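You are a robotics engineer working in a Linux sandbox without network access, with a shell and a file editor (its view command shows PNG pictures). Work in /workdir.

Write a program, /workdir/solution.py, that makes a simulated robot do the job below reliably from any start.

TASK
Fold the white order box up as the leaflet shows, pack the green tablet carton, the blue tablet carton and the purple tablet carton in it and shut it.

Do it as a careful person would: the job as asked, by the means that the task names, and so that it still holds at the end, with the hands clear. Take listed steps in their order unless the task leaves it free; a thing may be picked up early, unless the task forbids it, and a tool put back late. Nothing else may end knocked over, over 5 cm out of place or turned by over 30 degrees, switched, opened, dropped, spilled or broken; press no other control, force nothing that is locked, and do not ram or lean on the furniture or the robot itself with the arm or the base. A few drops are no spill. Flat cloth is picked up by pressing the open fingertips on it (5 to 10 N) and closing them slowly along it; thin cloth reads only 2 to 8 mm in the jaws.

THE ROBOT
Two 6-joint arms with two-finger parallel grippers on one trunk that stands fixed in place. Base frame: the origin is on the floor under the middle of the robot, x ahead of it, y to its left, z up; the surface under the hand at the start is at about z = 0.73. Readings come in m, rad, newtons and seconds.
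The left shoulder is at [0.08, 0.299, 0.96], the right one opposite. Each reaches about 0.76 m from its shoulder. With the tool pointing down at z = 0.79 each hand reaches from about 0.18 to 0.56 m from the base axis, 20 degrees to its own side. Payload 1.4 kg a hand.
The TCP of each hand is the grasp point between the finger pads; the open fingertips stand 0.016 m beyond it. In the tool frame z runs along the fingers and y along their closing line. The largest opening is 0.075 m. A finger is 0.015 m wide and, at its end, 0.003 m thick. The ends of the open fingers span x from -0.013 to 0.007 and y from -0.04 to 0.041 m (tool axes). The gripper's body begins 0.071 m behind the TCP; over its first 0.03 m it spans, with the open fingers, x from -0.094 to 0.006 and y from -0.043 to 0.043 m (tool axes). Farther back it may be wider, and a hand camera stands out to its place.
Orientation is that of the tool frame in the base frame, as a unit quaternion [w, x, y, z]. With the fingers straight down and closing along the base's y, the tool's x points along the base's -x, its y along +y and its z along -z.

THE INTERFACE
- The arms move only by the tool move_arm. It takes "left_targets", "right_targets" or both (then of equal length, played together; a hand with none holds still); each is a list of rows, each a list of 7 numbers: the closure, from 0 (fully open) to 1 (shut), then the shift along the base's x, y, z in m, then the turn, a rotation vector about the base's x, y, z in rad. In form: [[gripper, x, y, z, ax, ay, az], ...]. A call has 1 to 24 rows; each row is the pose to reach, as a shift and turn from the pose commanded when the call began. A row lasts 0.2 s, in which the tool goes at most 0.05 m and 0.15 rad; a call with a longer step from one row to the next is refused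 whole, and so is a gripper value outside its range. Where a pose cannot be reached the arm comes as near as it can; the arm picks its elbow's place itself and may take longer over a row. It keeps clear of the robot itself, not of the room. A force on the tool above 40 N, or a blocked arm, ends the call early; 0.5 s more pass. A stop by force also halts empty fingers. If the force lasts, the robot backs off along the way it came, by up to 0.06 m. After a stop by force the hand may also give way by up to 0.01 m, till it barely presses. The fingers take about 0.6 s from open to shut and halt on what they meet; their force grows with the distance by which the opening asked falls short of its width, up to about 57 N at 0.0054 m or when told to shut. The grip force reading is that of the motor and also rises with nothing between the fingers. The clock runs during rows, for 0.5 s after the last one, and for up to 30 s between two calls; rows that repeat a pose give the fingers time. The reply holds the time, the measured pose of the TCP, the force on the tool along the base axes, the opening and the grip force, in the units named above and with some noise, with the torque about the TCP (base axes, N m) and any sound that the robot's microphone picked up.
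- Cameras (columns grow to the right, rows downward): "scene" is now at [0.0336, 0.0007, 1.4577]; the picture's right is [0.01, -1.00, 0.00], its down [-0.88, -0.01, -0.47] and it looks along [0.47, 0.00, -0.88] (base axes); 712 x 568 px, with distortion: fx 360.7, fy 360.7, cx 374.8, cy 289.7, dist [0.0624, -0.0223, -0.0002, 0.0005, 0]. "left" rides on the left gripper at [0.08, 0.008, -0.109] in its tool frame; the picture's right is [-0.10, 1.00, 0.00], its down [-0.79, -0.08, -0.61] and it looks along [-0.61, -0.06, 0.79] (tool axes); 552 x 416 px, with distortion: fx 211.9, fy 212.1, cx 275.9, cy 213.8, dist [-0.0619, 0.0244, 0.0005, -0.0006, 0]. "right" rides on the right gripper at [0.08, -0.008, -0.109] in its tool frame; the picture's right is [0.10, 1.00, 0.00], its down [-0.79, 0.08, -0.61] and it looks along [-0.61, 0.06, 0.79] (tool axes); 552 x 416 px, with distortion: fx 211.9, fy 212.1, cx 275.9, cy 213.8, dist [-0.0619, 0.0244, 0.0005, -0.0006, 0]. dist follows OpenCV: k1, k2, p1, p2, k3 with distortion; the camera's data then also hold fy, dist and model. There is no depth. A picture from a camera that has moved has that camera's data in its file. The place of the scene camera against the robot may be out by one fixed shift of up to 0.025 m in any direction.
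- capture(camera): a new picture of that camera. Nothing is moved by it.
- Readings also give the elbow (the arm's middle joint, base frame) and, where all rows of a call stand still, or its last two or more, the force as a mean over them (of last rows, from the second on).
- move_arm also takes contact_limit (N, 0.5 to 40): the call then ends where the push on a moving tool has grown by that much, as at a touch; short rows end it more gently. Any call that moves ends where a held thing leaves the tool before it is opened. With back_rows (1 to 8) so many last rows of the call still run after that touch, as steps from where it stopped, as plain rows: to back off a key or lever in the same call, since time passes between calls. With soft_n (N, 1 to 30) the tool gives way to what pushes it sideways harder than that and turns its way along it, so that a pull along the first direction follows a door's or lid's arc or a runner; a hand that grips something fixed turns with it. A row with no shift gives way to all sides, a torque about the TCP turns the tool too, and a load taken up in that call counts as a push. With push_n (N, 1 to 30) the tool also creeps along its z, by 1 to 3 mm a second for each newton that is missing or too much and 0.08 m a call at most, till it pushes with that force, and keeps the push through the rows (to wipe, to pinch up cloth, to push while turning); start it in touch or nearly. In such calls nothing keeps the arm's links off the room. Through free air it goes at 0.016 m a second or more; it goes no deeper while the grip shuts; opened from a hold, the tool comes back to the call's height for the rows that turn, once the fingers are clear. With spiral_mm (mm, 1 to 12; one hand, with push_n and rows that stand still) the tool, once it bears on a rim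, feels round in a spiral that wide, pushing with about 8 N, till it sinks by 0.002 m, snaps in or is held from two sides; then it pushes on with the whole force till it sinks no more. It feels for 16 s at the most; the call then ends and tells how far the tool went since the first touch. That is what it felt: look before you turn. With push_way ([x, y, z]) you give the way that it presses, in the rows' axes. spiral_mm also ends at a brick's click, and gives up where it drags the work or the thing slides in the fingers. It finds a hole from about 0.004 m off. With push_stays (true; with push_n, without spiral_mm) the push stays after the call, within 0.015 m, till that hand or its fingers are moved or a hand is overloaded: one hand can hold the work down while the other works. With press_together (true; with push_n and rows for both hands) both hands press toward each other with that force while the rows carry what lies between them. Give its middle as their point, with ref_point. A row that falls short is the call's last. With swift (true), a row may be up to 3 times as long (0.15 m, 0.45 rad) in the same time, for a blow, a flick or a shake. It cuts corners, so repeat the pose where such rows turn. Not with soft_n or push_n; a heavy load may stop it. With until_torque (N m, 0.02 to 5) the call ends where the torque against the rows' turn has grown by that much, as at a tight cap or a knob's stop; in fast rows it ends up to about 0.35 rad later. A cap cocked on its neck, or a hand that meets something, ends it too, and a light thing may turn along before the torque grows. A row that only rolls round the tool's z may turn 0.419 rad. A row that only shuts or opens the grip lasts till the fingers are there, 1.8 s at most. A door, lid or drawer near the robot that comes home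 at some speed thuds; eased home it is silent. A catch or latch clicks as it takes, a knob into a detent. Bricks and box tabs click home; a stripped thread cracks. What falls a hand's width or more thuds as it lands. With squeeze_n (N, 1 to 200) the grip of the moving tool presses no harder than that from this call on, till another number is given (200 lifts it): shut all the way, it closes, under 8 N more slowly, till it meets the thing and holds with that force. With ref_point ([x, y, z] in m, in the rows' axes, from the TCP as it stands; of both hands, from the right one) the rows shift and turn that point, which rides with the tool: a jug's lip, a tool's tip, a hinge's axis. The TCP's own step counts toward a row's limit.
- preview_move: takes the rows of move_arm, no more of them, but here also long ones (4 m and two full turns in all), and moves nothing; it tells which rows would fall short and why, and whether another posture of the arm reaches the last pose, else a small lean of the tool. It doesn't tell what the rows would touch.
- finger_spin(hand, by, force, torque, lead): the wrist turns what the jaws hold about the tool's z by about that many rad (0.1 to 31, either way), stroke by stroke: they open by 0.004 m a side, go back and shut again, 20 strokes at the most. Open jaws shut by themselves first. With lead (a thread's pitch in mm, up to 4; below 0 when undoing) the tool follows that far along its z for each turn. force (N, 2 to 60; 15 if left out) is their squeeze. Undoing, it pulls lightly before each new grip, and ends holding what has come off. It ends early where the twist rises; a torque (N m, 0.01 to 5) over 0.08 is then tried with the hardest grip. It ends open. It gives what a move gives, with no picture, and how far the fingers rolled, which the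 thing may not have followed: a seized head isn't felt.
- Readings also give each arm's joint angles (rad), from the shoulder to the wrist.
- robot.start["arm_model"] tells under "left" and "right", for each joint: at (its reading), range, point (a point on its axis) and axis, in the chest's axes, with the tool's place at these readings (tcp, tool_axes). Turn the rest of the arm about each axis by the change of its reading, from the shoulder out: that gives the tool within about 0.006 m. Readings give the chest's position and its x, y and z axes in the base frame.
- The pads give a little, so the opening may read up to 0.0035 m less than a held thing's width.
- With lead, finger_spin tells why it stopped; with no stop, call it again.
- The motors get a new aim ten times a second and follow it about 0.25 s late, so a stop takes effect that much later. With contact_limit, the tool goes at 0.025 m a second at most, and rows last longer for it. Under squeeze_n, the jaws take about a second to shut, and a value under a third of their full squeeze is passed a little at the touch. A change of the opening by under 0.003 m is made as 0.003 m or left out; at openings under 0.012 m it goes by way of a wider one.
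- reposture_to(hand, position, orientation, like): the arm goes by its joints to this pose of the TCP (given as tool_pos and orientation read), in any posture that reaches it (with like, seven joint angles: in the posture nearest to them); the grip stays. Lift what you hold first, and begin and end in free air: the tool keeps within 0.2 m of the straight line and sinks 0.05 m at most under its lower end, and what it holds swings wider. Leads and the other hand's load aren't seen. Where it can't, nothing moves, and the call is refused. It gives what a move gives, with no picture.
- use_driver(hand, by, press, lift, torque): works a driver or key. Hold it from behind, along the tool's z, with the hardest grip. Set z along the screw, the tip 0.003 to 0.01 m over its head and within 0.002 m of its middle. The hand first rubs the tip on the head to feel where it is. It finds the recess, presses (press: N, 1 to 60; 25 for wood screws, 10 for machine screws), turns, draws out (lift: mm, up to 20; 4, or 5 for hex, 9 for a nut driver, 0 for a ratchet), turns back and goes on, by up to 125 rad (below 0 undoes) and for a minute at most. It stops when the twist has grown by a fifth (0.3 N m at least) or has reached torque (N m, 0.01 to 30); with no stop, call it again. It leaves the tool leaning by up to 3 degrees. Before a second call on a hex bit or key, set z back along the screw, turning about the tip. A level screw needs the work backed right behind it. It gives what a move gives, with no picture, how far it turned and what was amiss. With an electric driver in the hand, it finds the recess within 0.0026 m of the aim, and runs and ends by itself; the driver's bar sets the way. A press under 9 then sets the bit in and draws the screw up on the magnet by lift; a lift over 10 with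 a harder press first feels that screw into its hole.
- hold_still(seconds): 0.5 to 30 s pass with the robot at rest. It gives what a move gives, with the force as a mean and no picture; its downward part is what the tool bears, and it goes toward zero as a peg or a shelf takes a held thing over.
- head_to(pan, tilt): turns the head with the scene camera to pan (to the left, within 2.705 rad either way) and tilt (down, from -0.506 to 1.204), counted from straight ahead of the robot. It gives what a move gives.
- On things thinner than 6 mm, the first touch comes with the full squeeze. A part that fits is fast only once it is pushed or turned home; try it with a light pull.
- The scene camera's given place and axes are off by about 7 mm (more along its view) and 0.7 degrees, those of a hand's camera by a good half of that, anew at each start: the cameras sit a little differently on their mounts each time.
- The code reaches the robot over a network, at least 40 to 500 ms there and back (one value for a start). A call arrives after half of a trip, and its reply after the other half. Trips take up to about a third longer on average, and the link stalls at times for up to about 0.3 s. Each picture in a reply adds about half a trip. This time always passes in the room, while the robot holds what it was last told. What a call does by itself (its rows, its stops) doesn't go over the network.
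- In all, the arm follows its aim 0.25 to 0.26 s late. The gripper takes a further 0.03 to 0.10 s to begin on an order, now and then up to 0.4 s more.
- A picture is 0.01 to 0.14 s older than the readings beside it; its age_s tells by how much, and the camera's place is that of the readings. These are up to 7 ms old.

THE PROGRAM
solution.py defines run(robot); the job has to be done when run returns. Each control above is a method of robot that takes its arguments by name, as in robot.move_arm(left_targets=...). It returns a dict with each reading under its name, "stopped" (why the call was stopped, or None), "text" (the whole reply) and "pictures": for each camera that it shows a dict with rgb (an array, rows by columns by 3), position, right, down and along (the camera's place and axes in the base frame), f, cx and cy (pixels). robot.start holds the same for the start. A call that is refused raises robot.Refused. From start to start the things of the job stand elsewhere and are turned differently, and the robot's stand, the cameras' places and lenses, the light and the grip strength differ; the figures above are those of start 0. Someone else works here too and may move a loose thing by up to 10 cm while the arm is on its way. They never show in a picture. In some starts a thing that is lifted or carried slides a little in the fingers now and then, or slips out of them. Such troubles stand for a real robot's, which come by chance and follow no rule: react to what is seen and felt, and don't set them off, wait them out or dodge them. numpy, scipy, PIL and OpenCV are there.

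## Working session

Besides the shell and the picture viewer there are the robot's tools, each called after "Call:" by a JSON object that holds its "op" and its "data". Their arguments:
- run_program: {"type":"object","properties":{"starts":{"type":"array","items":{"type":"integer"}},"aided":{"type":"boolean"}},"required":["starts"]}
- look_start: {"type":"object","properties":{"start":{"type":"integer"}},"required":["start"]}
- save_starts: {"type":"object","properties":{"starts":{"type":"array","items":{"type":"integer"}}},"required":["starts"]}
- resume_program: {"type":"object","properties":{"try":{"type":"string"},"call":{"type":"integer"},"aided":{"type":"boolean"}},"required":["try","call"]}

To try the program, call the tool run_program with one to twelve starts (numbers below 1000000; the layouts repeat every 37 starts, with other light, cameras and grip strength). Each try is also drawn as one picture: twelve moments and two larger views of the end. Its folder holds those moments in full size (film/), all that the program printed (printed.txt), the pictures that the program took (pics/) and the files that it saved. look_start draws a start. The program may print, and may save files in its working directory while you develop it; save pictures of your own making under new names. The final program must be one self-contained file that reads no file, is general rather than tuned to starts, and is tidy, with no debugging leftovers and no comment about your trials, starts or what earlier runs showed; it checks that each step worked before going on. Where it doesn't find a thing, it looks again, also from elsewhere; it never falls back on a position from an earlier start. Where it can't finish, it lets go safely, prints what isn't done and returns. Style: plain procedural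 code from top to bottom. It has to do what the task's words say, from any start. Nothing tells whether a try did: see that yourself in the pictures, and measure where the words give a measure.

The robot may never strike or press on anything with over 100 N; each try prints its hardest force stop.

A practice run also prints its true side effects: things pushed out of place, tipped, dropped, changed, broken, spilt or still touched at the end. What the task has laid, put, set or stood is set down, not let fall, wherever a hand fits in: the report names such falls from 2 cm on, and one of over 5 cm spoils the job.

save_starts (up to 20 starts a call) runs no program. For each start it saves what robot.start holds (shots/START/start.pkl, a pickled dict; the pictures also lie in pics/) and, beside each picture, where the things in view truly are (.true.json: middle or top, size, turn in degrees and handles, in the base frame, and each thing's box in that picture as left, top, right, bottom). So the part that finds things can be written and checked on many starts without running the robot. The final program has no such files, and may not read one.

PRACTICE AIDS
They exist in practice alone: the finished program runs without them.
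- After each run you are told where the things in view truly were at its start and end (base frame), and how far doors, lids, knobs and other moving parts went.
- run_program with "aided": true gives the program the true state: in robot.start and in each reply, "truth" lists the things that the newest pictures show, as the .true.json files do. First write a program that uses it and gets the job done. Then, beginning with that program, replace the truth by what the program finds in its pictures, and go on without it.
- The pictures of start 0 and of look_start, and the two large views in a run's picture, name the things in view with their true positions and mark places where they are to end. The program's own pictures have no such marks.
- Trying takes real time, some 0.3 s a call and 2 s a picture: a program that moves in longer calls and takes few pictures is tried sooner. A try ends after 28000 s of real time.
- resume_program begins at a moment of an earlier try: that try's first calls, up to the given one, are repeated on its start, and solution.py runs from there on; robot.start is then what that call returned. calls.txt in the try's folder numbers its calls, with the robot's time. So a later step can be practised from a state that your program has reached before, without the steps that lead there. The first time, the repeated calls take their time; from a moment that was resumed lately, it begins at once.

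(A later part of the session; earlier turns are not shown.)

```bash
cd /workdir; cat c1.py c2.py
```

```text
"""Fold the white order box, pack the three tablet cartons in it and shut it."""
import re
from contextlib import suppress
from types import SimpleNamespace

import cv2
import numpy as np
from scipy import ndimage, sparse
from scipy.sparse.csgraph import dijkstra
from scipy.spatial.transform import Rotation

S = SimpleNamespace()          # everything that the program knows at the moment
HANDS = ('left', 'right')
TABLE = 0.73
UP = np.array([0, 0, 1.0])


class Stuck(Exception):
    """The job can't go on; the text says what isn't done."""


class Halted(Exception):
    """A move ended before its last waypoint."""


class Moved(Exception):
    """A thing isn't where it was, so the plan has to be made anew."""


def sind(a):
    return np.sin(np.radians(a))


def cosd(a):
    return np.cos(np.radians(a))


def dot(a, b):
    return (a * b).sum(-1)


def turn(vector):
    return Rotation.from_rotvec(vector).as_matrix()


def turn_vector(R):
    return Rotation.from_matrix(R).as_rotvec()


def about(axis, degrees):
    return turn(np.multiply.outer(np.radians(degrees), axis))


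def wrap(degrees):
    return (degrees + 180) % 360 - 180


def other(hand):
    return HANDS[1 - HANDS.index(hand)]


# ---------------------------------------------------------------- the arms

SHOULDER = {'left': np.array([0.06, 0.3, 0.96]), 'right': np.array([0.06, -0.3, 0.96])}
UPPER_ARM, FOREARM, ELBOW_BEND, HAND_LINK = 0.264, np.hypot(0.06, 0.245), np.arctan2(0.06, 0.245), 0.074
WRIST = np.array([0.044, 0, 0.1662])       # from the wrist to the TCP, tool axes
TIP = np.array([0, 0, 0.016])
DOWN = np.diag([-1.0, 1, -1])
JOINT_LOW = np.array([-2.5, -1.536, 0.3, -1.536, -1.536, -2.06])
JOINT_HIGH = np.array([2.5, 2.06, 3.05, 1.536, 1.536, 2.06])
JOINT_STIFFNESS = np.array([80, 80, 80, 10, 10, 10.0])
FARTHEST_LEAD = 0.095                      # an arm that stays farther behind its command counts as blocked
OPEN = 75.0                                # jaw openings are in mm


def joints_for(hand, p, R):
    """The six joint angles that put the TCP at p, R (any number of poses at once)."""
    z = R[..., 2]
    wrist = p - R @ WRIST - SHOULDER[hand]
    swing = np.arctan2(wrist[..., 1], wrist[..., 0])
    out = np.stack([np.cos(swing), np.sin(swing), 0 * swing], -1)
    pitch = np.arctan2(dot(z, out), z[..., 2]) % (2 * np.pi)
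    axis = np.cos(pitch)[..., None] * out - np.sin(pitch)[..., None] * UP
    far = dot(wrist, out) - 0.02 - HAND_LINK * np.sin(pitch)
    high = wrist[..., 2] - HAND_LINK * np.cos(pitch)
    bend = np.arccos(np.clip((far ** 2 + high ** 2 - UPPER_ARM ** 2 - FOREARM ** 2) / (2 * UPPER_ARM * FOREARM), -1, 1))
    lift = np.arctan2(far, high) - np.arctan2(FOREARM * np.sin(bend), UPPER_ARM + FOREARM * np.cos(bend))
    elbow = bend + ELBOW_BEND
    sideways = -np.arcsin(np.clip(dot(z, np.cross(UP, out)), -1, 1))
    roll = np.arctan2(dot(R[..., 0], np.cross(z, axis)), dot(R[..., 0], axis))
    return np.stack([swing, lift, elbow, pitch - lift - elbow, sideways, roll], -1)


def pose_for(hand, q):
    """The TCP's position, axes and Jacobian at the joint angles q."""
    q = np.moveaxis(q, -1, 0)[..., None]
    out = np.concatenate([np.cos(q[0]), np.sin(q[0]), 0 * q[0]], -1)
    side = np.cross(UP, out)
    pitch = q[1] + q[2] + q[3]
    upper, fore, link, axis = (np.sin(a) * out + np.cos(a) * UP
                               for a in (q[1], q[1] + q[2] - ELBOW_BEND, pitch, pitch + np.pi / 2))
    z = np.cos(q[4]) * link - np.sin(q[4]) * side
    x = np.cos(q[5]) * axis + np.sin(q[5]) * np.cross(z, axis)
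    R = np.stack([x, np.cross(z, x), z], -1)
    points = SHOULDER[hand] + np.cumsum([0 * out, 0.02 * out, UPPER_ARM * upper, FOREARM * fore, HAND_LINK * link, 0 * out], 0)
    p = points[5] + R @ WRIST
    axes = np.array([UP + 0 * out, side, side, side, axis, z])
    return p, R, np.moveaxis(np.concatenate([np.cross(axes, p - points), axes], -1), 0, -1)


def give(hand, q, load):
    """How far the soft joints yield when the tool pushes with the load (force and torque)."""
    return (load[..., None] * pose_for(hand, q)[2]).sum(-2) / JOINT_STIFFNESS


def joint_margin(q):
    return np.minimum((q - JOINT_LOW) * [1, 1, 0.25, 1, 1, 1], JOINT_HIGH - q).min(-1)


def spheres(hand, p, R, jaws=OPEN):
    """Centres and radii of spheres that cover the fingers (the first six), the hand and the forearm."""
    y = jaws / 2000
    own = [(x, s * (y + dy), z, r) for x, dy, z, r in
           ((-0.001, 0.002, 0.009, 0.008), (-0.012, 0.005, -0.015, 0.016), (-0.028, 0.004, -0.05, 0.028)) for s in (1, -1)]
    own += [(x, s * 0.02, -0.09, 0.032) for x in (-0.068, -0.02) for s in (1, -1)]
    own = np.array(own + [(-0.044, 0, -0.125, 0.036), (-0.044, 0, -0.166, 0.04), (0.085, 0, -0.118, 0.032), (0.035, 0, -0.115, 0.022)])
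    centres = p[..., None, :] + np.einsum('...ij,kj->...ki', R, own[:, :3])
    q = joints_for(hand, p, R)
    out = np.stack([np.cos(q[..., 0]), np.sin(q[..., 0]), 0 * q[..., 0]], -1)
    pitch = q[..., 1:4].sum(-1)
    link, axis, fore = (np.sin(a)[..., None] * out + np.cos(a)[..., None] * UP
                        for a in (pitch, pitch + np.pi / 2, q[..., 1] + q[..., 2] - ELBOW_BEND))
    wrist = centres[..., 11, :]
    arm = [wrist - 0.04 * axis] + [wrist - HAND_LINK * link - back * fore for back in (0, 0.06, 0.12, 0.18)]
    return np.concatenate([centres, np.stack(arm, -2)], -2), np.r_[own[:, 3], 0.038, 0.042, 0.04, 0.04, 0.04]


def gap(first, second):
    (a, ra), (b, rb) = first, second
    return (np.linalg.norm(a[..., :, None, :] - b[..., None, :, :], axis=-1) - ra[:, None] - rb).min((-1, -2))


def read_pose(hand):
    R = Rotation.from_quat(np.roll(S.reply[hand + '_orientation'], -1)).as_matrix()
    return np.array(S.reply[hand + '_tool_pos']), R


def read_joints(hand):
    return joints_for(hand, *read_pose(hand))


def joint_error(hand):
    """How far the joints truly are from their readings, as far as the pictures have told."""
    return S.mean[ARM[hand]].reshape(2, 6).sum(0)


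def pose(hand):
    return pose_for(hand, read_joints(hand) + joint_error(hand))[:2]


def opening(hand):
    return S.reply[hand + '_grip_width'] * 1000


def waypoint(point, R, jaws, force=(0, 0, 0), at=TIP):
    """The tool's point `at` is to be at `point` and to push with `force` there."""
    lever = R @ at
    return SimpleNamespace(p=point - lever, R=R, jaws=jaws, load=np.r_[force, np.cross(lever, force)])


def changed(w, **new):
    return SimpleNamespace(**{**vars(w), **new})


def forget_aim(hand):
    S.sent[hand] = read_pose(hand)
    S.last_q[hand] = read_joints(hand)
    p, R = pose(hand)
    S.aim[hand] = changed(S.aim[hand], p=p, R=R, load=np.zeros(6))


def steps_between(a, b, count):
    swing = turn_vector(b.R @ a.R.T)
    return [changed(b, p=a.p + (b.p - a.p) * k, R=turn(swing * k) @ a.R, load=a.load + (b.load - a.load) * k)
            for k in np.arange(1, count + 1) / count]


def step_count(a, b, step, swing, push=np.inf):
    load = np.linalg.norm((b.load - a.load) * [1, 1, 0.6, 10, 10, 10])
    return 1 + int(max(np.linalg.norm(b.p - a.p) / step, np.linalg.norm(turn_vector(b.R @ a.R.T)) / swing, load / push))


def command_for(hand, w):
    """The pose to ask for so that the soft joints bring the tool to w and push as w says."""
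    q = joints_for(hand, w.p, w.R) - joint_error(hand)
    S.heading[hand] = np.clip(S.heading[hand] + (q - S.last_q[hand]) / 0.001, -1, 1)
    S.last_q[hand] = q
    sag, friction = S.lag[hand].T
    lead = give(hand, q, w.load)
    lead *= FARTHEST_LEAD / max(np.linalg.norm(pose_for(hand, q)[2][:3] @ lead), FARTHEST_LEAD)
    q = q + sag + friction * S.heading[hand] + lead
    p, R = pose_for(hand, np.clip(q, JOINT_LOW + 0.005, JOINT_HIGH - 0.005))[:2]
    return changed(w, p=p, R=R, aim=w)


def learn_lag(hand, before):
    """After a free move: update each joint's sag and friction from how far it stayed behind."""
    q, asked = read_joints(hand), joints_for(hand, *S.sent[hand])
    for j, heading in enumerate(S.heading[hand]):
        P = S.lag_cov[hand][j] = S.lag_cov[hand][j] + np.diag([0.0015, 0.001]) ** 2
        if abs(heading) > 0.99 and ((q[j] - before[j]) * heading > 0.002 or (S.last_q[hand][j] - q[j]) * heading > 0):
            H = np.array([1, heading])
            gain = P @ H / (H @ P @ H + 0.002 ** 2)
            S.lag[hand][j] = np.clip(S.lag[hand][j] + gain * (asked[j] - q[j] - H @ S.lag[hand][j]), [-0.025, 0], [0.025, 0.035])
            S.lag_cov[hand][j] = P - np.outer(gain, H @ P)


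def rows_for(hand, path, step, swing):
    """The poses to ask for on the way through the waypoints; each knows the waypoints that are still to come."""
    aim, rows = S.aim[hand], [changed(S.aim[hand], p=S.sent[hand][0], R=S.sent[hand][1])]
    for i, target in enumerate(path):
        for w in steps_between(aim, target, step_count(aim, target, step, swing, 4)):
            asked = changed(command_for(hand, w), to_come=path[i:])
            rows += steps_between(rows[-1], asked, step_count(rows[-1], asked, 0.048, 0.145))
        aim = target
    return rows[1:]


def go(hand, *path, step=0.025, swing=0.1, free=False, **options):
    """Lead a hand through the waypoints; `free` says that it touches nothing and may fall short on the way."""
    before, rows, breaks = read_joints(hand), rows_for(hand, path, step, swing), 0
    while rows:
        call, rows, (p, R) = rows[:24], rows[24:], S.sent[hand]
        targets = [np.r_[np.clip(1 - w.jaws / OPEN, 0, 1), w.p - p, turn_vector(w.R @ R.T)].tolist() for w in call]
        S.reply = S.robot.move_arm(**{hand + '_targets': targets}, **options)
        S.clicks += S.reply['text'].count('click')
        S.sent[hand], S.aim[hand] = (call[-1].p, call[-1].R), call[-1].aim
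        stop = S.reply['stopped']
        if stop or 'out of reach' in S.reply['text']:
            holding, breaks = S.aim[other(hand)], breaks + 1
            for each in HANDS if stop else [hand]:
                forget_aim(each)
            if stop and 'left the tool' in stop and call[-1].jaws > 0 and breaks < 4:
                # Card that only lay between the open jaws has slid on: both hands take up their work again.
                rows = call[int(re.search(r'\d+', stop)[0]) - 1:]
                if holding.load.any():
                    go(other(hand), holding)
            elif stop or not free or breaks > 3:
                raise Halted(stop or 'out of reach')
            rows = rows and rows_for(hand, rows[0].to_come, step, swing)
    if free and not breaks and read_joints(hand)[2] > 0.8:
        learn_lag(hand, before)


def wait(seconds=0.5):
    S.reply = S.robot.hold_still(seconds=seconds)
    S.clicks += S.reply['text'].count('click')


def settle(hand, tolerance=0.0015):
    """Take out what the joints' friction left of the last free move."""
    for _ in range(2):
        if np.linalg.norm(pose(hand)[0] - S.aim[hand].p) > tolerance:
            S.last_q[hand] = read_joints(hand)
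            go(hand, S.aim[hand], free=True)


def raised(w, height, **new):
    return changed(w, p=w.p + height * UP, load=np.zeros(6), **new)


def come_down(hand, *path):
    """A free move that ends close over something: the last stretch is slow, so that a touch is soft."""
    go(hand, *path[:-1], raised(path[-1], 0.016), free=True)
    settle(hand, 0.004)
    go(hand, path[-1], step=0.007, free=True)


# ---------------------------------------------------------------- the box's shape

def mirrored(outline):
    return [(-x, y) for x, y in outline[::-1]]


def symmetric(half):
    return half + mirrored(half)


CARD = 0.003
SIDE = [(86.5, -53.3), (127.2, -53.3), (127.2, 53.3), (86.5, 53.3)]
FRONT_EAR = [(88.7, -53.3), (88.7, -105.5), (115, -105.5), (125, -86), (125, -53.3)]
BACK_EAR = [(125.2, 53.3), (125.2, 79), (115, 99.3), (88.9, 99.3), (88.9, 53.3)]
WING = [(82, 101), (88, 102.7), (94, 106.3), (101, 113.7), (108.5, 125), (115, 139), (115, 179.3), (82, 192.3)]
SLOT = [(29.4, -52), (29.4, -48), (65, -48), (65, -52)]
SLOTS = [SLOT, mirrored(SLOT)]
# Each panel on the flat blank (mm; x to the box's right, y toward the lid):
# what it hangs on, a point of its crease, the way from the crease into it, and its outline.
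PANELS = {
    'floor': (None, (0, 0), (0, 1), symmetric([(86.5, -56.5), (86.5, 56.5)])),
    'right side': ('floor', (86.5, 0), (1, 0), SIDE),
    'left side': ('floor', (-86.5, 0), (-1, 0), mirrored(SIDE)),
    'right front ear': ('right side', (107, -53.3), (0, -1), FRONT_EAR),
    'left front ear': ('left side', (-107, -53.3), (0, -1), mirrored(FRONT_EAR)),
    'right back ear': ('right side', (107, 53.3), (0, 1), BACK_EAR),
    'left back ear': ('left side', (-107, 53.3), (0, 1), mirrored(BACK_EAR)),
    'front wall': ('floor', (0, -56.5), (0, -1), symmetric([(86.5, -97.6), (86.5, -56.5)])),
    'wall top': ('front wall', (0, -97.6), (0, -1), symmetric([(83.3, -104.4), (83.3, -97.6)])),
    'inner wall': ('wall top', (0, -104.4), (0, -1), symmetric(
        [(29.5, -142.2), (31, -145.3), (63.5, -145.3), (65, -142.2), (80.5, -142.2), (83.2, -104.4)])),
    'back wall': ('floor', (0, 56.5), (0, 1), symmetric([(86.5, 56.5), (86.5, 96.5), (82, 97.6)])),
    'lid': ('back wall', (0, 97.6), (0, 1), symmetric([(82, 97.6), (82, 199), (76.5, 200.6)])),
    'right lid wing': ('lid', (82, 159), (1, 0), WING),
    'left lid wing': ('lid', (-82, 159), (-1, 0), mirrored(WING)),
    'lid flap': ('lid', (0, 200.6), (0, 1), symmetric([(76.5, 200.6), (65.5, 233.3)])),
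}
NAMES = list(PANELS)

# One Kalman filter holds the box (x, y, turn and the 14 fold angles), the error of the scene camera
# and, for each arm, the lasting and the momentary errors of its joints.
BOX, SCENE = slice(0, 17), slice(17, 23)
ARM = {'left': slice(23, 35), 'right': slice(35, 47)}
FOLD = {name: 2 + i for i, name in enumerate(NAMES) if i}


def angle(name):
    return S.mean[FOLD[name]]


def expect(index, value, spread):
    """Replace what the filter holds at index by a new guess."""
    index = np.arange(len(S.mean))[index].reshape(-1)
    S.mean[index] = value
    S.cov[index, :] = S.cov[:, index] = 0
    S.cov[index, index] = np.square(spread)


def loosen(shift, degrees):
    """The box may have slid by about so much."""
    S.cov[:3, :3] += np.diag([shift, shift, degrees]) ** 2


def apart(first, second):
    """How far two places (x, y, turn) differ, a turn counting as its way at 0.1 m."""
    return np.hypot(np.linalg.norm(first[:2] - second[:2]), 0.1 * np.radians(wrap(first[2] - second[2])))


def on_box(box, x, y, z):
    """The point that lies x, y mm from the middle of the box's floor and z mm over the table."""
    return np.array([box[0], box[1], TABLE]) + about(UP, box[2]) @ np.array([x, y, z]) / 1000


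def panel_frames(box):
    """For each panel, the turn and the shift that take the flat blank to where it is."""
    R, t = [about(UP, box[2])], [np.array([box[0], box[1], TABLE + CARD / 2])]
    for fold, (parent, crease, (x, y), _) in zip(box[3:], list(PANELS.values())[1:]):
< truncated lines 356-370 >
...s along all cut edges of the blank: panel number, x, y and the outward direction."""
    points = []
    for k, panel in enumerate(PANELS.values()):
        others = [np.float32(PANELS[name][3]) for name in NAMES if name != NAMES[k]]
        for outline in [panel[3]] + (SLOTS if k == 0 else []):
            for a, b in zip(np.array(outline, float), np.roll(outline, -1, 0)):
                length = np.linalg.norm(b - a)
                out = (b - a)[::-1] * [1, -1] / length
                count = int(length / 4 + 0.5)
                for p in a + np.outer((np.arange(count) + 0.5) / count, b - a):
                    if all(cv2.pointPolygonTest(o, tuple(p + 0.7 * out), False) <= 0 for o in others):
                        points.append((k, *p / 1000, *out))
    return np.array(points)


EDGE = cut_edge_points()
OWNER = EDGE[:, 0].astype(int)


def inside(outline, p):
    a = np.array(outline) / 1000
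    b = np.roll(a, -1, 0)
    x, y = p[:, :1], p[:, 1:2]
    crossing = a[:, 0] + (y - a[:, 1]) * (b[:, 0] - a[:, 0]) / (b[:, 1] - a[:, 1] + 1e-12)
    return (((a[:, 1] > y) != (b[:, 1] > y)) & (x < crossing)).sum(1) % 2 == 1


def ray_hits(eye, points, R, t):
    """For each panel, where the rays from the eye to the points meet it: 1 at the point, inf if missed."""
    hits = np.full((len(R), len(points)), np.inf)
    for k, panel in enumerate(PANELS.values()):
        start, way = (eye - t[k]) @ R[k], (points - eye) @ R[k]
        share = (np.sign(start[2]) * CARD / 2 - start[2]) / (way[:, 2] + 1e-12)
        p = start + share[:, None] * way
        met = (share > 0) & inside(panel[3], p)
        if k == 0:
            met &= ~inside(SLOTS[0], p) & ~inside(SLOTS[1], p)
        hits[k, met] = share[met]
    return hits


# ---------------------------------------------------------------- pictures

def project(view, points):
    d = (points - view.at) @ view.R
    x, y = np.moveaxis(d[..., :2] / np.maximum(d[..., 2:], 1e-3), -1, 0)
    k1, k2, p1, p2, k3 = view.dist
    r = np.minimum(x * x + y * y, 3)
    s = 1 + r * (k1 + r * (k2 + r * k3))
    uv = np.stack([x * s + 2 * p1 * x * y + p2 * (r + 2 * x * x), y * s + p1 * (r + 2 * y * y) + 2 * p2 * x * y], -1)
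    return uv * view.focal + view.middle


def sample(image, uv):
    flat = np.clip(uv.reshape(-1, uv.shape[-2], 2), -9999, 9999).astype(np.float32)
    return cv2.remap(image, flat[..., 0], flat[..., 1], cv2.INTER_LINEAR).reshape(uv.shape[:-1] + image.shape[2:])


def nudged(view, nudge):
    R = turn(nudge[3:])
    return changed(view, at=view.pivot + nudge[:3] + R @ (view.at - view.pivot), R=R @ view.R, pivot=view.pivot + nudge[:3])


def develop(picture):
    """A picture as brightness, warmth of colour and a mask of what the dark robot doesn't hide."""
    u, _, v = np.linalg.svd(np.array([picture['right'], picture['down'], picture['along']], float).T)
    rgb = cv2.GaussianBlur(picture['rgb'].astype(np.float32), (0, 0), 0.7) + 6
    light = np.log(rgb.mean(2))
    dark = cv2.morphologyEx(np.uint8(light < np.percentile(light, 90) - 0.95), cv2.MORPH_OPEN, np.ones((5, 5)))
    at = np.array(picture['position'], float)
    return SimpleNamespace(at=at, pivot=at, R=u @ v, dist=picture['dist'], focal=np.array([picture['f'], picture['fy']]),
                           middle=np.array([picture['cx'], picture['cy']]), rgb=rgb, light=light,
                           warm=np.log(rgb[..., 0] / rgb[..., 2]), seen=1 - np.float32(cv2.dilate(dark, np.ones((7, 7)))))


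# The outline of a fingertip as its hand's camera sees it: a point (mm; y from the pad outward)
# and a direction out of the finger, in tool axes.
FINGERTIP = np.array([(x, 0.3, z, 0, -1, 0) for x, z in ((4, 16), (1, 16), (-2, 16), (-4.5, 16), (-7.5, 14), (-10, 11.5))]
                     + [(7, y, z, 0, 1, 0.3) for y, z in ((2.8, 13), (3.4, 10), (4.1, 6), (4.8, 2), (5.6, -3), (6.6, -8))]
                     + [(6.6, 1.7, 15.4, 0.8, 0, 0.6)] * 3) / 1000
MOUNT_SHIFTS = np.stack(np.meshgrid(*[np.arange(-9, 9.1, 0.6) / 1000] * 3), -1).reshape(-1, 3)


def mount_shift(hand, view, p, R):
    """Where the camera truly sits on the hand (read at p, R), from where its pictures show the open fingertips."""
    if opening(hand) > OPEN - 0.5 and S.mount_looks[hand] < 8:
        tips = np.vstack([(FINGERTIP + [0, OPEN / 2000, 0, 0, 0, 0]) * [1, s, 1, 1, s, 1] for s in (1, -1)])
        outside, within = (sample(view.light, project(view, (tips[:, :3] + s * tips[:, 3:] - MOUNT_SHIFTS[:, None]) @ R.T + p))
                           for s in (0.9, -0.9))
        S.mount_score[hand] += np.clip(outside - within, -1, 1).sum(1)
        S.mount_looks[hand] += 1
    score = S.mount_score[hand] / max(S.mount_looks[hand], 1) - dot(MOUNT_SHIFTS, MOUNT_SHIFTS) / 0.015 ** 2
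    weight = np.exp((score - score.max()) * 2)
    return weight @ MOUNT_SHIFTS / weight.sum()


def picture(camera):
    """A new picture, placed as well as is known, and how the filter's state moves that camera."""
    wait()
    view = develop(S.robot.capture(camera=camera)['pictures'][camera])
    link = np.zeros((23, len(S.mean)))
    link[:17, BOX] = np.eye(17)
    if camera == 'scene':
        link[17:, SCENE] = np.eye(6)
        return changed(nudged(view, S.mean[SCENE]), link=link, camera=camera)
    p, R = read_pose(camera)
    mount_at, mount_R = S.mount.setdefault(camera, ((view.at - p) @ R, R.T @ view.R))
    R = view.R @ mount_R.T
    p = view.at - R @ mount_at
    mount_at = mount_at + mount_shift(camera, view, p, R)
    expect(slice(ARM[camera].start + 6, ARM[camera].stop), 0, np.radians([0.15, 0.15, 0.2, 0.35, 0.35, 0.3]))
    p, R, J = pose_for(camera, joints_for(camera, p, R) + joint_error(camera))
    link[17:, ARM[camera]] = np.hstack([J, J])
    return changed(view, at=p + R @ mount_at, pivot=p, R=R @ mount_R, link=link, camera=camera)


def visible(view, points):
    d = (points - view.at) @ view.R
    return (np.hypot(d[..., 0], d[..., 1]) < 1.7 * d[..., 2]) & (sample(view.seen, project(view, points)) > 0.99)


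def ground_grid(centre, reach, step):
    x, y = np.meshgrid(*[c + np.arange(-round(reach / step), round(reach / step) + 1) * step for c in centre[:2]], indexing='ij')
    return np.stack([x, y, np.full_like(x, TABLE)], -1)


def add_whiteness(view, box):
    """Rate each pixel from 0 (as warm as the table, or dark) to 1 (as neutral as the card)."""
    ground = ground_grid(box, 0.26, 0.008).reshape(-1, 3)
    ground = ground[visible(view, ground) & (np.hypot(*(ground[:, :2] - box[:2]).T) < 0.26)]
    if len(ground) < 50:
        view.white = 0 * view.light
        return
    warm, light = (sample(image, project(view, ground)) for image in (view.warm, view.light))
    bright = light > np.percentile(light, 90) - 0.5
    table = np.percentile(warm[bright], 93)
    for _ in range(3):
        table = np.median(warm[bright & (warm > table - 0.09)])
    card = bright & (warm < table - 0.13) & (warm > table - 0.42)
    card = np.median(warm[card]) if card.sum() > 20 else table - 0.25
    lit = np.clip((view.light - np.percentile(light, 80) + 1.1) / 0.5, 0, 1)
    view.white = np.float32(np.clip((table - view.warm) / (table - card), 0, 1) * lit)
    view.levels = table, card


def edge_places(box, face):
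    R, t = panel_frames(box)
    return np.einsum('nij,nj->ni', R[OWNER], np.c_[EDGE[:, 1:3], face * CARD / 2]) + t[OWNER]


def contour(view, box):
    """The cut edges as the view would show them: pixel, direction across and how much each counts."""
    R, t = panel_frames(box)
    face = np.sign(dot(view.at - t, R[:, :, 2]))[OWNER]
    points = edge_places(box, face)
    normal = R[OWNER, :, 2]
    out = np.einsum('nij,nj->ni', R[OWNER, :, :2], EDGE[:, 3:])
    uv = project(view, points)
    along = project(view, points + 0.001 * np.cross(normal, out)) - uv
    size = np.linalg.norm(along, axis=1)
    across = along[:, ::-1] * [1, -1] / (size[:, None] + 1e-9)
    spread = dot(project(view, points + 0.001 * out) - uv, across)
    across *= np.sign(spread)[:, None]
    beside = points + out * (0.0015 / np.maximum(abs(spread), 0.3))[:, None]
    hits = ray_hits(view.at, np.vstack([points, beside]), R, t)
    hits[np.tile(OWNER, 2), np.arange(2 * len(points))] = np.inf
    before, behind = hits.min(0).reshape(2, -1)
    cut_shows = dot(project(view, points - (face * CARD)[:, None] * normal) - uv, across) > 0.8
    weight = ((before > 0.985) & visible(view, points)) * np.minimum(size * 4, 3) / 3
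    return SimpleNamespace(uv=uv, across=across, face=face, weight=weight, plain=np.isinf(behind) | cut_shows)


def edge_strength(view, edges, reach, span):
    """How much the picture looks like each edge at each offset across it."""
    offsets = np.arange(-reach - span, reach + span + 0.01, 0.5)
    lines = edges.uv[:, None] + offsets[:, None] * edges.across[:, None]
    m = int(2 * span)
    kernel = np.r_[np.ones(m), 0, -np.ones(m)][None] / m
    white, light = (cv2.filter2D(sample(image, lines), -1, kernel)[:, m:-m] for image in (view.white, view.light))
    clear = cv2.erode(np.float32(sample(view.seen, lines) > 0.99), np.ones((1, 2 * m + 1)))[:, m:-m]
    shade = np.where(edges.plain, 0.5, 1)[:, None] * np.minimum(abs(light) * 4, 0.6)
    return offsets[m:-m], np.maximum(white, shade) * clear


def agreement(view, box, reach=1):
    """For each edge point, its weight and how well the picture bears it out."""
    edges = contour(view, box)
    return edges.weight, np.minimum(edge_strength(view, edges, reach, 1.5)[1].max(1), 0.5) * 2


def fit(view, guess, prior, reaches):
    """Pull the box and the camera (17 + 6 numbers) from the guess onto the edges in the picture."""
    start = np.r_[S.mean[BOX], np.zeros(6)]
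    state = np.r_[guess, np.zeros(23 - len(guess))]
    probes = np.r_[1e-4, 1e-4, np.full(15, 0.05), np.full(3, 1e-4), np.full(3, 5e-4)]
    for reach in reaches:
        edges = contour(nudged(view, state[17:]), state[BOX])
        offsets, strength = edge_strength(view, edges, reach, max(1.5, reach // 5))
        J = np.stack([dot(project(nudged(view, s[17:]), edge_places(s[BOX], edges.face)) - edges.uv, edges.across)
                      for s in state + np.diag(probes)], 1) / probes
        change = np.zeros(23)
        for width in np.maximum(reach * np.array([0.7, 0.5, 0.35, 0.25]), 0.8):
            vote = np.maximum(strength - 0.12, 0) ** 2 * np.exp(-0.5 * ((offsets - (J @ change)[:, None]) / width) ** 2)
            total = vote.sum(1)
            weighted = J.T * edges.weight * total / (total + 0.15) / (width ** 2 + 1) / 3
            information = weighted @ J
            pull = np.linalg.solve(np.eye(23) + information @ prior,
                                   weighted @ (vote @ offsets / (total + 1e-9) + J @ (state - start)))
            change = start + prior @ pull - state
        state = state + change
    weight, match = agreement(nudged(view, state[17:]), state[BOX])
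    return SimpleNamespace(state=state, pull=pull, information=information, quality=weight @ match / (weight.sum() + 10),
                           score=weight @ (match - 0.4))


def search(view, reach, turns):
    """The poses near the expected one at which the box's outline covers the white on the table, the best first."""
    step, box = 0.004, S.mean[BOX]
    ground = ground_grid(box, reach + 0.28, step)
    footing = look_up(S.footing, ground)
    white = np.float32((2 * sample(view.white, project(view, ground)) - 1) * visible(view, ground))
    white[(footing < 0) & (white > 0)] = 0
    found = []
    for degrees in turns:
        turned = box + degrees * np.eye(17)[2]
        shape = np.zeros((141, 141), np.uint8)
        for corners in panel_corners(turned):
            shadow = view.at + (corners - view.at) * (view.at[2] - TABLE) / np.maximum(view.at[2] - corners[:, 2:], 0.02)
            cv2.fillPoly(shape, [np.int32(((shadow[:, 1::-1] - box[1::-1]) / step + 70) * 16)], 1, shift=4)
        rim = np.ones((7, 7))
        pattern = 2.0 * shape - cv2.dilate(shape, rim) - 0.7 * cv2.erode(shape, rim)
        scores = cv2.matchTemplate(white, np.float32(pattern), cv2.TM_CCORR)
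        shift = np.array(np.unravel_index(scores.argmax(), scores.shape)) - (len(scores) - 1) / 2
        found.append((scores.max(), turned + np.r_[shift * step, np.zeros(15)]))
    poses = []
    for _, guess in sorted(found, key=lambda each: -each[0]):
        if all(apart(guess, each) > 0.02 for each in poses):
            poses.append(guess)
    return poses


def scan(view, box, index, values):
    """The box with one fold set to the value that the picture bears out best."""
    boxes = np.tile(box, (len(values), 1))
    boxes[:, index] = values
    return boxes[np.argmax([weight @ (match - 0.4) for weight, match in (agreement(view, each, 2) for each in boxes)])]


def believe(view, result):
    """Take a fit into the filter; gives the view with its camera put right."""
    spread = S.cov @ view.link.T
    S.mean = S.mean + spread @ result.pull
    S.cov = S.cov - spread @ np.linalg.solve(np.eye(23) + result.information @ view.link @ spread, result.information) @ spread.T
    S.cov = (S.cov + S.cov.T) / 2
    if view.camera != 'scene':
        p, R = pose(view.camera)
        S.aim[view.camera] = changed(S.aim[view.camera], p=p, R=R)
    return nudged(view, result.state[17:])


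def refit(view, guess, prior, unsure):
    """Fit the box from a guess, trying each fold in `unsure` all through its range."""
    result = fit(view, guess, prior, (12, 8, 4, 3, 2))
    for name, (low, high) in unsure.items():
        box = scan(nudged(view, result.state[17:]), result.state[BOX], FOLD[name], np.arange(low, high + 1, 3))
        result = fit(view, np.r_[box, result.state[17:]], prior, (6, 4, 3, 2))
    return result


def look(view, unsure=None, reach=0.12, turns=range(-40, 41, 4)):
    """Update the box from a picture; `unsure` names folds with the range in which each may lie.

    Gives the view, or None if the box isn't seen within the reach and the turns of where it was expected.
    """
    unsure = unsure or {}
    loosen(0.0005, 0.2)
    S.cov[3:17, 3:17] += np.diag(S.mean[3:17] > 3) * 0.7 ** 2
    for name in unsure:
        expect(FOLD[name], angle(name), 30)
    add_whiteness(view, S.mean[BOX])
    prior = view.link @ S.cov @ view.link.T
    result = max((refit(view, guess, prior, unsure) for guess in (S.mean[BOX], search(view, 0.03, range(-12, 13, 3))[0])),
                 key=lambda each: each.score)
    wide, doubtful = np.diag(np.r_[0.1, 0.1, 30, np.zeros(20)]) ** 2, result.quality < 0.6
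    others = [refit(view, guess, prior + wide, unsure) for guess in search(view, reach, turns)[:4 if doubtful else 1]
              if doubtful or apart(guess, result.state) > 0.015]
    moved = max(others or [result], key=lambda each: each.score)
    if moved.quality > 0.54 and moved.score > 1.15 * max(result.score, 0) + 5:
        loosen(0.1, 30)
        result = moved
    S.quality = result.quality  #dev
    return believe(view, result) if result.quality > 0.5 else None
```

```bash
cd /workdir; cat c4.py
```

```text
# ---------------------------------------------------------------- getting about

ORIGIN = np.zeros(3)
REST = {hand: np.array([1.25 * s, -0.1, 1.85, 1.3, 0, 0]) for hand, s in zip(HANDS, (1, -1))}
ENOUGH, AMPLE = 0.1, 0.24         # comfort, counted like a joint's distance from its limit in rad


def tool_axes(z, x):
    x = x - z * dot(x, z)[..., None]
    x = x / np.linalg.norm(x, axis=-1, keepdims=True)
    return np.stack([x, np.cross(z, x), z], -1)


def from_plate(centres, radii):
    """How far spheres keep from the plate that the arms stand on."""
    return (np.stack([centres[..., 0] - 0.17, centres[..., 2] - 0.89, abs(centres[..., 1]) - 0.44]) - radii).max(0)


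def comfort(hand, p, R, load):
    """The least room that the joints and the arm have along each of many paths (rows of poses)."""
    q = joints_for(hand, p, R)
    least = joint_margin(q).min(-1)
    rows = least > 0.05
    p, R, q, load = p[rows], R[rows], q[rows], np.broadcast_to(load, q.shape)[rows]
    centres, radii = spheres(hand, p, R, 60)
    room = np.minimum(from_plate(centres, radii), look_up(S.room, centres) - radii) - 0.012
    room = np.minimum(room, 2 * (carton_distance(centres) - radii)).min(-1)
    room = np.minimum(room, (centres[..., 2] - radii - TABLE - 0.01)[..., 6:].min(-1))
    footing = look_up(S.footing, centres[..., :2, :]).min(-1) + (load[..., 2] > -5)
    least[rows] = np.minimum(least[rows], ENOUGH + np.minimum(5 * np.minimum(room, footing), joint_margin(q + give(hand, q, load))).min(-1))
    return least


def ease(paths, places):
    """The comfort of the hands' paths, laid out round the origin, when moved to each of the places (x, y, turn)."""
    places = np.reshape(places, (-1, 3))
    T = about(UP, places[:, 2])[:, None]
    least = np.full(len(places), 1.0)
    for hand, path in paths.items():
        rows = least > 0.05
        p, R, load = (np.array([getattr(w, part) for w in path]) for part in ('p', 'R', 'load'))
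        p = (T[rows] @ p[..., None])[..., 0] + places[rows, None] * [1, 1, 0]
        load = (T[rows, None] @ load.reshape(-1, 2, 3, 1)).reshape(*p.shape[:2], 6)
        least[rows] = np.minimum(least[rows], comfort(hand, p, T[rows] @ R, load))
    return least


def box_points(box):
    """Points all over the box's panels."""
    corners = panel_corners(box)
    return np.vstack([c.mean(0) + (np.vstack([c, (c + np.roll(c, 1, 0)) / 2]) - c.mean(0)) * share for c in corners for share in (1, 0.5)])


def joint_route(hand, *stops):
    """The TCP's poses on the way through the stops, which are joint angles."""
    q = np.vstack([np.linspace(a, b, 2 + int(abs(b - a).max() / 0.13))[1:] for a, b in zip(stops, stops[1:])])
    return pose_for(hand, np.vstack([stops[0], q]))[:2]


def travel(hand, goal):
    """Bring a free hand to the goal by the lowest route that keeps clear of everything."""
    def lifted(w, height):
        w = raised(w, max(0, height - (w.p + w.R @ TIP)[2]))
        nearer = w.p + np.outer(np.arange(0, 0.3, 0.02), (SHOULDER[hand] - w.p) * [1, 1, 0])
        q = joints_for(hand, nearer, w.R[None])
        return np.clip(q[np.argmax(np.minimum(joint_margin(q), 0.1))], JOINT_LOW + 0.06, JOINT_HIGH - 0.06)

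    def room_on(route):
        centres, radii = spheres(hand, *route)
        box = box_points(S.mean[BOX])
        return min((look_up(S.room, centres) - radii).min(), from_plate(centres, radii).min() + 0.02,
                   gap((centres, radii), spheres(other(hand), *pose(other(hand)))).min(),
                   gap((centres, radii), (box, np.zeros(len(box)))).min(), 0.025)

    if step_count(S.aim[hand], goal, 0.04, 0.3) > 1:
        ends = [(lifted(S.aim[hand], height), lifted(goal, height)) for height in (0.82, 0.86, 0.9, 0.94)]
        routes = [joint_route(hand, a, b) for a, b in ends]
        routes += [joint_route(hand, a, np.r_[a[0], REST[hand][1:]], np.r_[b[0], REST[hand][1:]], b) for a, b in ends[::2]]
        rooms = np.array([room_on(route) for route in routes])
        path = [changed(raised(goal, 0), p=p, R=R) for p, R in zip(*routes[np.argmax(rooms > rooms.max() - 0.004)])]
        if rooms.max() < 0.01: note('tight travel', hand, rooms.round(3))  #dev
        go(hand, changed(path[0], jaws=S.aim[hand].jaws), *path[1:], goal, step=0.04, swing=0.14, free=True, squeeze_n=200)
    else:
        go(hand, goal, free=True, squeeze_n=200)
    if np.linalg.norm(pose(hand)[0] - goal.p) > 0.04:
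        raise Halted


def at_rest(hand):
    return abs(read_joints(hand) - REST[hand]).max() < 0.25


def rest(*hands):
    for hand in hands:
        if not at_rest(hand):
            travel(hand, waypoint(*pose_for(hand, REST[hand])[:2], OPEN, at=ORIGIN))


def let_go(hand):
    """After a halt: set a held carton down, open the jaws and draw the hand back along its fingers."""
    for attempt in range(4):
        try:
            forget_aim(hand)
            if S.aim[hand].jaws == 0 and opening(hand) > 30 and attempt == 0:
                go(hand, raised(S.aim[hand], TABLE + TIP[2] + 0.01 - S.aim[hand].p[2]), step=0.008)
                forget_aim(hand)
            here = changed(S.aim[hand], jaws=min(opening(hand) + 25, OPEN) if opening(hand) > 1.5 else 0)
            go(hand, here, here, changed(here, p=here.p + 0.015 * UP - 0.035 * here.R[:, 2]), squeeze_n=200)
            return
        except Halted:
            pass


def let_go_of_all():
    for hand in sorted(HANDS, key=lambda hand: abs(S.aim[hand].load[2])):
        if not at_rest(hand):
            let_go(hand)
    loosen(0.01, 3)


def side_views():
    """Pictures of the table from the scene camera and then from the hands, one after the other."""
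    rest(*HANDS)
    yield picture('scene')
    for hand in HANDS:
        for share in (1, 0.3, -0.4):
            travel(hand, waypoint(*pose_for(hand, REST[hand] * [share, 1, 1, 1, 1, 1])[:2], OPEN, at=ORIGIN))
            yield picture(hand)
        rest(hand)


def find_box():
    """Look for the box all over the table."""
    for view in side_views():
        expect(slice(0, 3), S.mean[:3], [0.3, 0.3, 180])
        view = look(view, reach=0.32, turns=range(-180, 180, 4))
        if view:
            return view
    raise Stuck("the box can't be seen")


def see_box(hand, unsure=None):
    if not look(picture(hand), unsure):
        find_box()
        raise Moved


def approach(hand, goal, unsure=None):
    """Bring a hand near the box and make sure that the box is still there."""
    before = S.mean[:3].copy()
    travel(hand, goal)
    see_box(hand, unsure)
    if apart(before, S.mean) > 0.03:
        raise Moved


def crease_frame(box, crease, way, facing):
    """A vertical plane across a crease: its origin, the way outward, and the way to the hand's camera."""
    out = about(UP, box[2]) @ np.array([*way, 0])
    return SimpleNamespace(origin=on_box(box, *crease, 0), out=out, along=facing * np.cross(UP, out))


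def straddle(frame, r, z, tilt, jaws, finger=0, force=(0, 0), bears=None, squeeze=0):
    """The jaws across a crease, with one fingertip (1 outer, -1 inner) r mm outward and z mm over the table.

    A positive tilt leans the hand inward. The force (outward, up) acts on that fingertip, or at `bears`
    between the two; the jaws are told to shut by `squeeze` mm more than they can.
    """
    R = tool_axes(sind(tilt) * frame.out - cosd(tilt) * UP, frame.along)
    half = R[:, 1] * np.sign(R[:, 1] @ frame.out) * jaws / 2000
    middle = frame.origin + (r * frame.out + z * UP) / 1000 - finger * half
    lever = (finger if bears is None else bears) * half
    return waypoint(middle + lever, R, jaws - squeeze, force[0] * frame.out + force[1] * UP, TIP + lever @ R)


def fingertip(hand, frame, finger):
    """Where one fingertip is in a crease's plane (mm outward, mm up)."""
    p, R = pose(hand)
    tip = p + R @ TIP + finger * R[:, 1] * np.sign(R[:, 1] @ frame.out) * opening(hand) / 2000 - frame.origin
    return np.array([tip @ frame.out, tip[2]]) * 1000


def grip(hand, w, force):
    """Shut the jaws at the waypoint and tell how far apart they stay."""
    go(hand, changed(w, jaws=0), squeeze_n=force)
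    wait(1)
    note('grip', round(opening(hand), 1))  #dev
    return opening(hand)


# ---------------------------------------------------------------- dragging a thing with a fingertip

def leaning_axes(hand, points):
    """The hand's axes for pressing on the points; it leans the more the farther they are."""
    back = (SHOULDER[hand] - points) * [1, 1, 0]
    far = np.linalg.norm(back, axis=-1, keepdims=True)
    lean = np.interp(far, (0.38, 0.53, 0.66), (0, 30, 50))
    return tool_axes(-sind(lean) * back / far - cosd(lean) * UP, np.cross(UP, back) * np.sign(SHOULDER[hand][1]))


def drag_ease(hand, points, R=None):
    """How well the hand presses on each of the points, or on one point with each of the axes R."""
    R = (leaning_axes(hand, points) if R is None else R)[:, None].repeat(2, 1)
    return comfort(hand, points[..., None, :] + [[0, 0, 0], [0, 0, 0.06]] - R @ TIP, R, np.array([0, 0, -6.0, 0, 0, 0]))


def over_point(hand, point):
    return waypoint(point + 0.07 * UP, leaning_axes(hand, point), OPEN)


def drag(hand, points, axes):
    """Press the shut fingers on the first point and draw what lies under them through the others."""
    first, last = waypoint(points[0], axes[0], 0), waypoint(points[-1], axes[-1], 0)
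    come_down(hand, *[raised(first, 0.07)] * 2, raised(first, 0.008))
    ahead = np.gradient(points, axis=0)
    pulls = 3.5 * ahead / (np.linalg.norm(ahead, axis=1, keepdims=True) + 1e-9)
    pulls[-1] = 0
    go(hand, first, waypoint(points[0], first.R, 0, -6 * UP),
       *[waypoint(point, R, 0, pull - 6 * UP) for point, R, pull in zip(points, axes, pulls)], step=0.01)
    go(hand, last, raised(last, 0.07), raised(last, 0.07, jaws=OPEN))


# ---------------------------------------------------------------- bringing the box to where a job can be done

WALLS = {'right side': ((86.5, 0), (1, 0)), 'left side': ((-86.5, 0), (-1, 0)), 'front wall': ((0, -53), (0, -1))}
BALANCE = (0, 44, 3)       # the point by which the flat blank is dragged


def wall_grip(box, name, facing, z, jaws, r=0):
    return straddle(crease_frame(box, *WALLS[name], facing), r, z, 0, jaws)


def grip_outline(hand, name, facing):
    return {hand: [wall_grip(ORIGIN, name, facing, z, 45) for z in (17, 60)]}


def from_here(places):
    """A planned row of places, made to begin where the box truly is."""
    return places + np.linspace(1, 0, len(places))[:, None] * (S.mean[:3] - places[0])


def slide_box(hand, name, facing, places=None):
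    """Take the box by a standing wall, which sets that wall upright, and slide it through the places."""
    lean, z = 20 * cosd(angle(name)), 24 if S.packed else 17
    approach(hand, wall_grip(S.mean[BOX], name, facing, 60, OPEN, lean))
    box = S.mean[:3].copy()
    places = [box] if places is None else from_here(places)
    come_down(hand, wall_grip(box, name, facing, 60, 45, lean), wall_grip(box, name, facing, z, 45, lean))
    held = 1 < grip(hand, wall_grip(box, name, facing, z, 0), 40) < 14
    if held:
        box = places[-1]
        go(hand, *[wall_grip(place, name, facing, z + 1, 0) for place in places], wall_grip(box, name, facing, z, 0), step=0.015)
    go(hand, *[wall_grip(box, name, facing, z, 45, lean)] * 3, wall_grip(box, name, facing, 60, 45, lean),
       wall_grip(box, name, facing, 60, OPEN, lean), squeeze_n=200)
    expect(slice(0, 3), box, [0.006, 0.006, 3])
    if held and 'front' not in S.done:
        expect(FOLD[name], 82, 2)
        S.done.add('upright ' + name)
    see_box(hand)


def drag_box(hand, places):
    approach(hand, over_point(hand, on_box(places[0], *BALANCE)))
    points = np.array([on_box(place, *BALANCE) for place in from_here(places)])
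    drag(hand, points, leaning_axes(hand, points))
    expect(slice(0, 3), places[-1], [0.015, 0.015, 8])
    see_box(hand)


def spread_out(points, places):
    """Points given for the box at the origin, with the box at each of the places."""
    return points @ about(UP, -places[:, 2]) + places[:, None] * [1, 1, 0]


def lying_ease(places):
    """How well the box would lie at each place: on the table and clear of other things."""
    points = box_points(np.r_[ORIGIN, S.mean[3:17]])
    points = spread_out(points[np.unique((points[:, :2] / 0.02).round(), axis=0, return_index=True)[1]], places)
    room = np.minimum(np.minimum(look_up(S.room, points), carton_distance(points)) - 0.01, points[..., 0] - 0.12).min(1)
    spine = spread_out(np.array([on_box(ORIGIN, 0, y, 0) for y in (0, 70, 150)]), places)
    return ENOUGH + 5 * np.minimum(room, (look_up(S.footing, spine) - [0.02, 0.02, -0.04]).min(1))


def way(job, action, arguments, paths, turn=None):
    """One way of doing a job: what to call, the hands' paths round the box, and about how the box has to be turned."""
    return SimpleNamespace(job=job, action=action, arguments=arguments, paths=paths, turn=turn, tries=0)


def way_ease(way, places):
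    value = np.zeros(len(places))
    rows = abs(wrap(places[:, 2] - way.turn)) < 35 if way.turn is not None else value == 0
    value[rows] = ease(way.paths, places[rows])
    return value


def lack(value):
    return np.where(value > ENOUGH, np.maximum(AMPLE - value, 0) / (AMPLE - ENOUGH), np.inf)


def first_leg(ways):
    """The first leg of the cheapest trip to a place where one of the ways is open.

    Gives how to hold the box and the places to lead it through, or None if it had best stay.
    """
    axes = [at + 0.02 * np.arange(min(int((low - at) / 0.02), 0) - 1, max(int((high - at) / 0.02), 0) + 2)
            for at, low, high in zip(S.mean, (0.24, -0.3), (0.6, 0.3))]
    grid = np.stack(np.meshgrid(*axes, S.mean[2] + np.arange(0, 360, 15), indexing='ij'), -1)
    places, number = grid.reshape(-1, 3), np.arange(grid.size // 3).reshape(grid.shape[:3])
    start = abs(places - S.mean[:3]).sum(1).argmin()
    lying = lying_ease(places)
    lying += np.maximum(ENOUGH + 0.05 - lying[start], 0) * (np.linalg.norm((places - S.mean[:3])[:, :2], axis=1) < 0.09)
    allowed = np.intersect1d(np.flatnonzero(lying > ENOUGH), number[1:-1, 1:-1])

    holds = [(hand, name, facing) for hand in HANDS for name in WALLS if angle(name) > 50 and (name in S.done or 'front' in S.done)
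             for facing in (1, -1) if name == 'front wall' or angle('back wall') < 40] + [(hand, None, None) for hand in HANDS if not S.packed]
    edges = []
    for layer, (hand, name, facing) in enumerate(holds, 1):
        cost = np.full(len(places), np.inf)
        value = (ease(grip_outline(hand, name, facing), places[allowed]) if name else
                 drag_ease(hand, spread_out(on_box(ORIGIN, *BALANCE)[None], places[allowed])[:, 0]))
        cost[allowed] = (0.4 if name else 1) * (1 + 2 * lack(value + 0.02) + 2 * lack(lying[allowed]))
        held, offset = np.flatnonzero(cost < np.inf), layer * len(places)
        edges += [(held, held + offset, cost[held] + (14 if name else 30)), (held + offset, held, cost[held])]
        for step in np.argwhere(np.ones((3, 3, 3))) - 1:
            if step.any() and (name or not step[2]):
                beside = np.roll(number, step, (0, 1, 2)).ravel()[held]
                edges.append((held + offset, beside + offset, cost[beside] * np.linalg.norm(step)))
    source, target, cost = map(np.concatenate, zip(*edges))
    size = (len(holds) + 1) * len(places)
    graph = sparse.csr_matrix((cost[cost < np.inf], (source[cost < np.inf], target[cost < np.inf])), (size, size))
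    cost, previous = dijkstra(graph, indices=start, return_predecessors=True)

    ends = np.flatnonzero(cost[:len(places)] < np.inf)
    lacks = {}
    for way in ways:
        lacks[way.job] = np.minimum(lacks.get(way.job, np.inf), lack(way_ease(way, places[ends])))
    lacks = np.array(list(lacks.values()))
    total = cost[ends] + 40 * lacks.min(0) + 8 * lack(lying[ends]) + np.minimum(40 * lacks, 22).sum(0) - np.minimum(40 * lacks.min(0), 22)
    if total.min() == np.inf:
        raise Stuck('there is no room for the ' + ways[0].job)
    route = [ends[total.argmin()]]
    while route[0] != start:
        route.insert(0, previous[route[0]])
    note('plan', ways[0].job, round(total.min()), places[route[-1]].round(2), 'legs', sum(n < len(places) for n in route) - 1)  #dev
    if len(route) > 1:
        leg = places[np.array(route[1:[node < len(places) for node in route].index(True, 1)]) % len(places)]
        leg[:, 2] = np.unwrap(leg[:, 2], period=360)
        for _ in range(2):
            leg[1:-1] = (leg[:-2] + 2 * leg[1:-1] + leg[2:]) / 4
        return holds[route[1] // len(places) - 1], leg


def bring(ways):
    """Give the best of the ways if the box lies well for it; else move the box one leg on and raise Moved."""
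    values = [way_ease(way, S.mean[None, :3])[0] for way in ways]
    leg = first_leg(ways) if max(values) < AMPLE - 0.05 else None
    if not leg:
        best = np.argmax([value - 0.05 * way.tries if value > ENOUGH else -np.inf for way, value in zip(ways, values)])
        note('way', ways[best].arguments, round(values[best], 2))  #dev
        return ways[best]
    (hand, name, facing), places = leg
    note('leg', hand, name and name + '.', facing, places[-1].round(2))  #dev
    rest(other(hand))
    if name:
        slide_box(hand, name, facing, places)
    else:
        drag_box(hand, places)
    raise Moved


def keep_trying(step, tries, complaint):
    """Repeat a step until it tells that its job is done."""
    for _ in range(tries):
        try:
            if step():
                return
        except Moved:
            pass
        except Halted:
            let_go_of_all()
    raise Stuck(complaint)


def work_through(ways, what):
    """Do each of the jobs that the ways stand for, until it is seen to be done."""
    def step():
        if not jobs <= S.done:
            way = bring([way for way in ways if way.job not in S.done])
            way.tries += 1
            rest(*[hand for hand in HANDS if hand not in way.paths])
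            if way.action(*way.arguments):
                S.done.add(way.job)
        return jobs <= S.done

    jobs = {way.job for way in ways}
    keep_trying(step, 10 + 6 * len(jobs), f"the {what} didn't stay folded")
```

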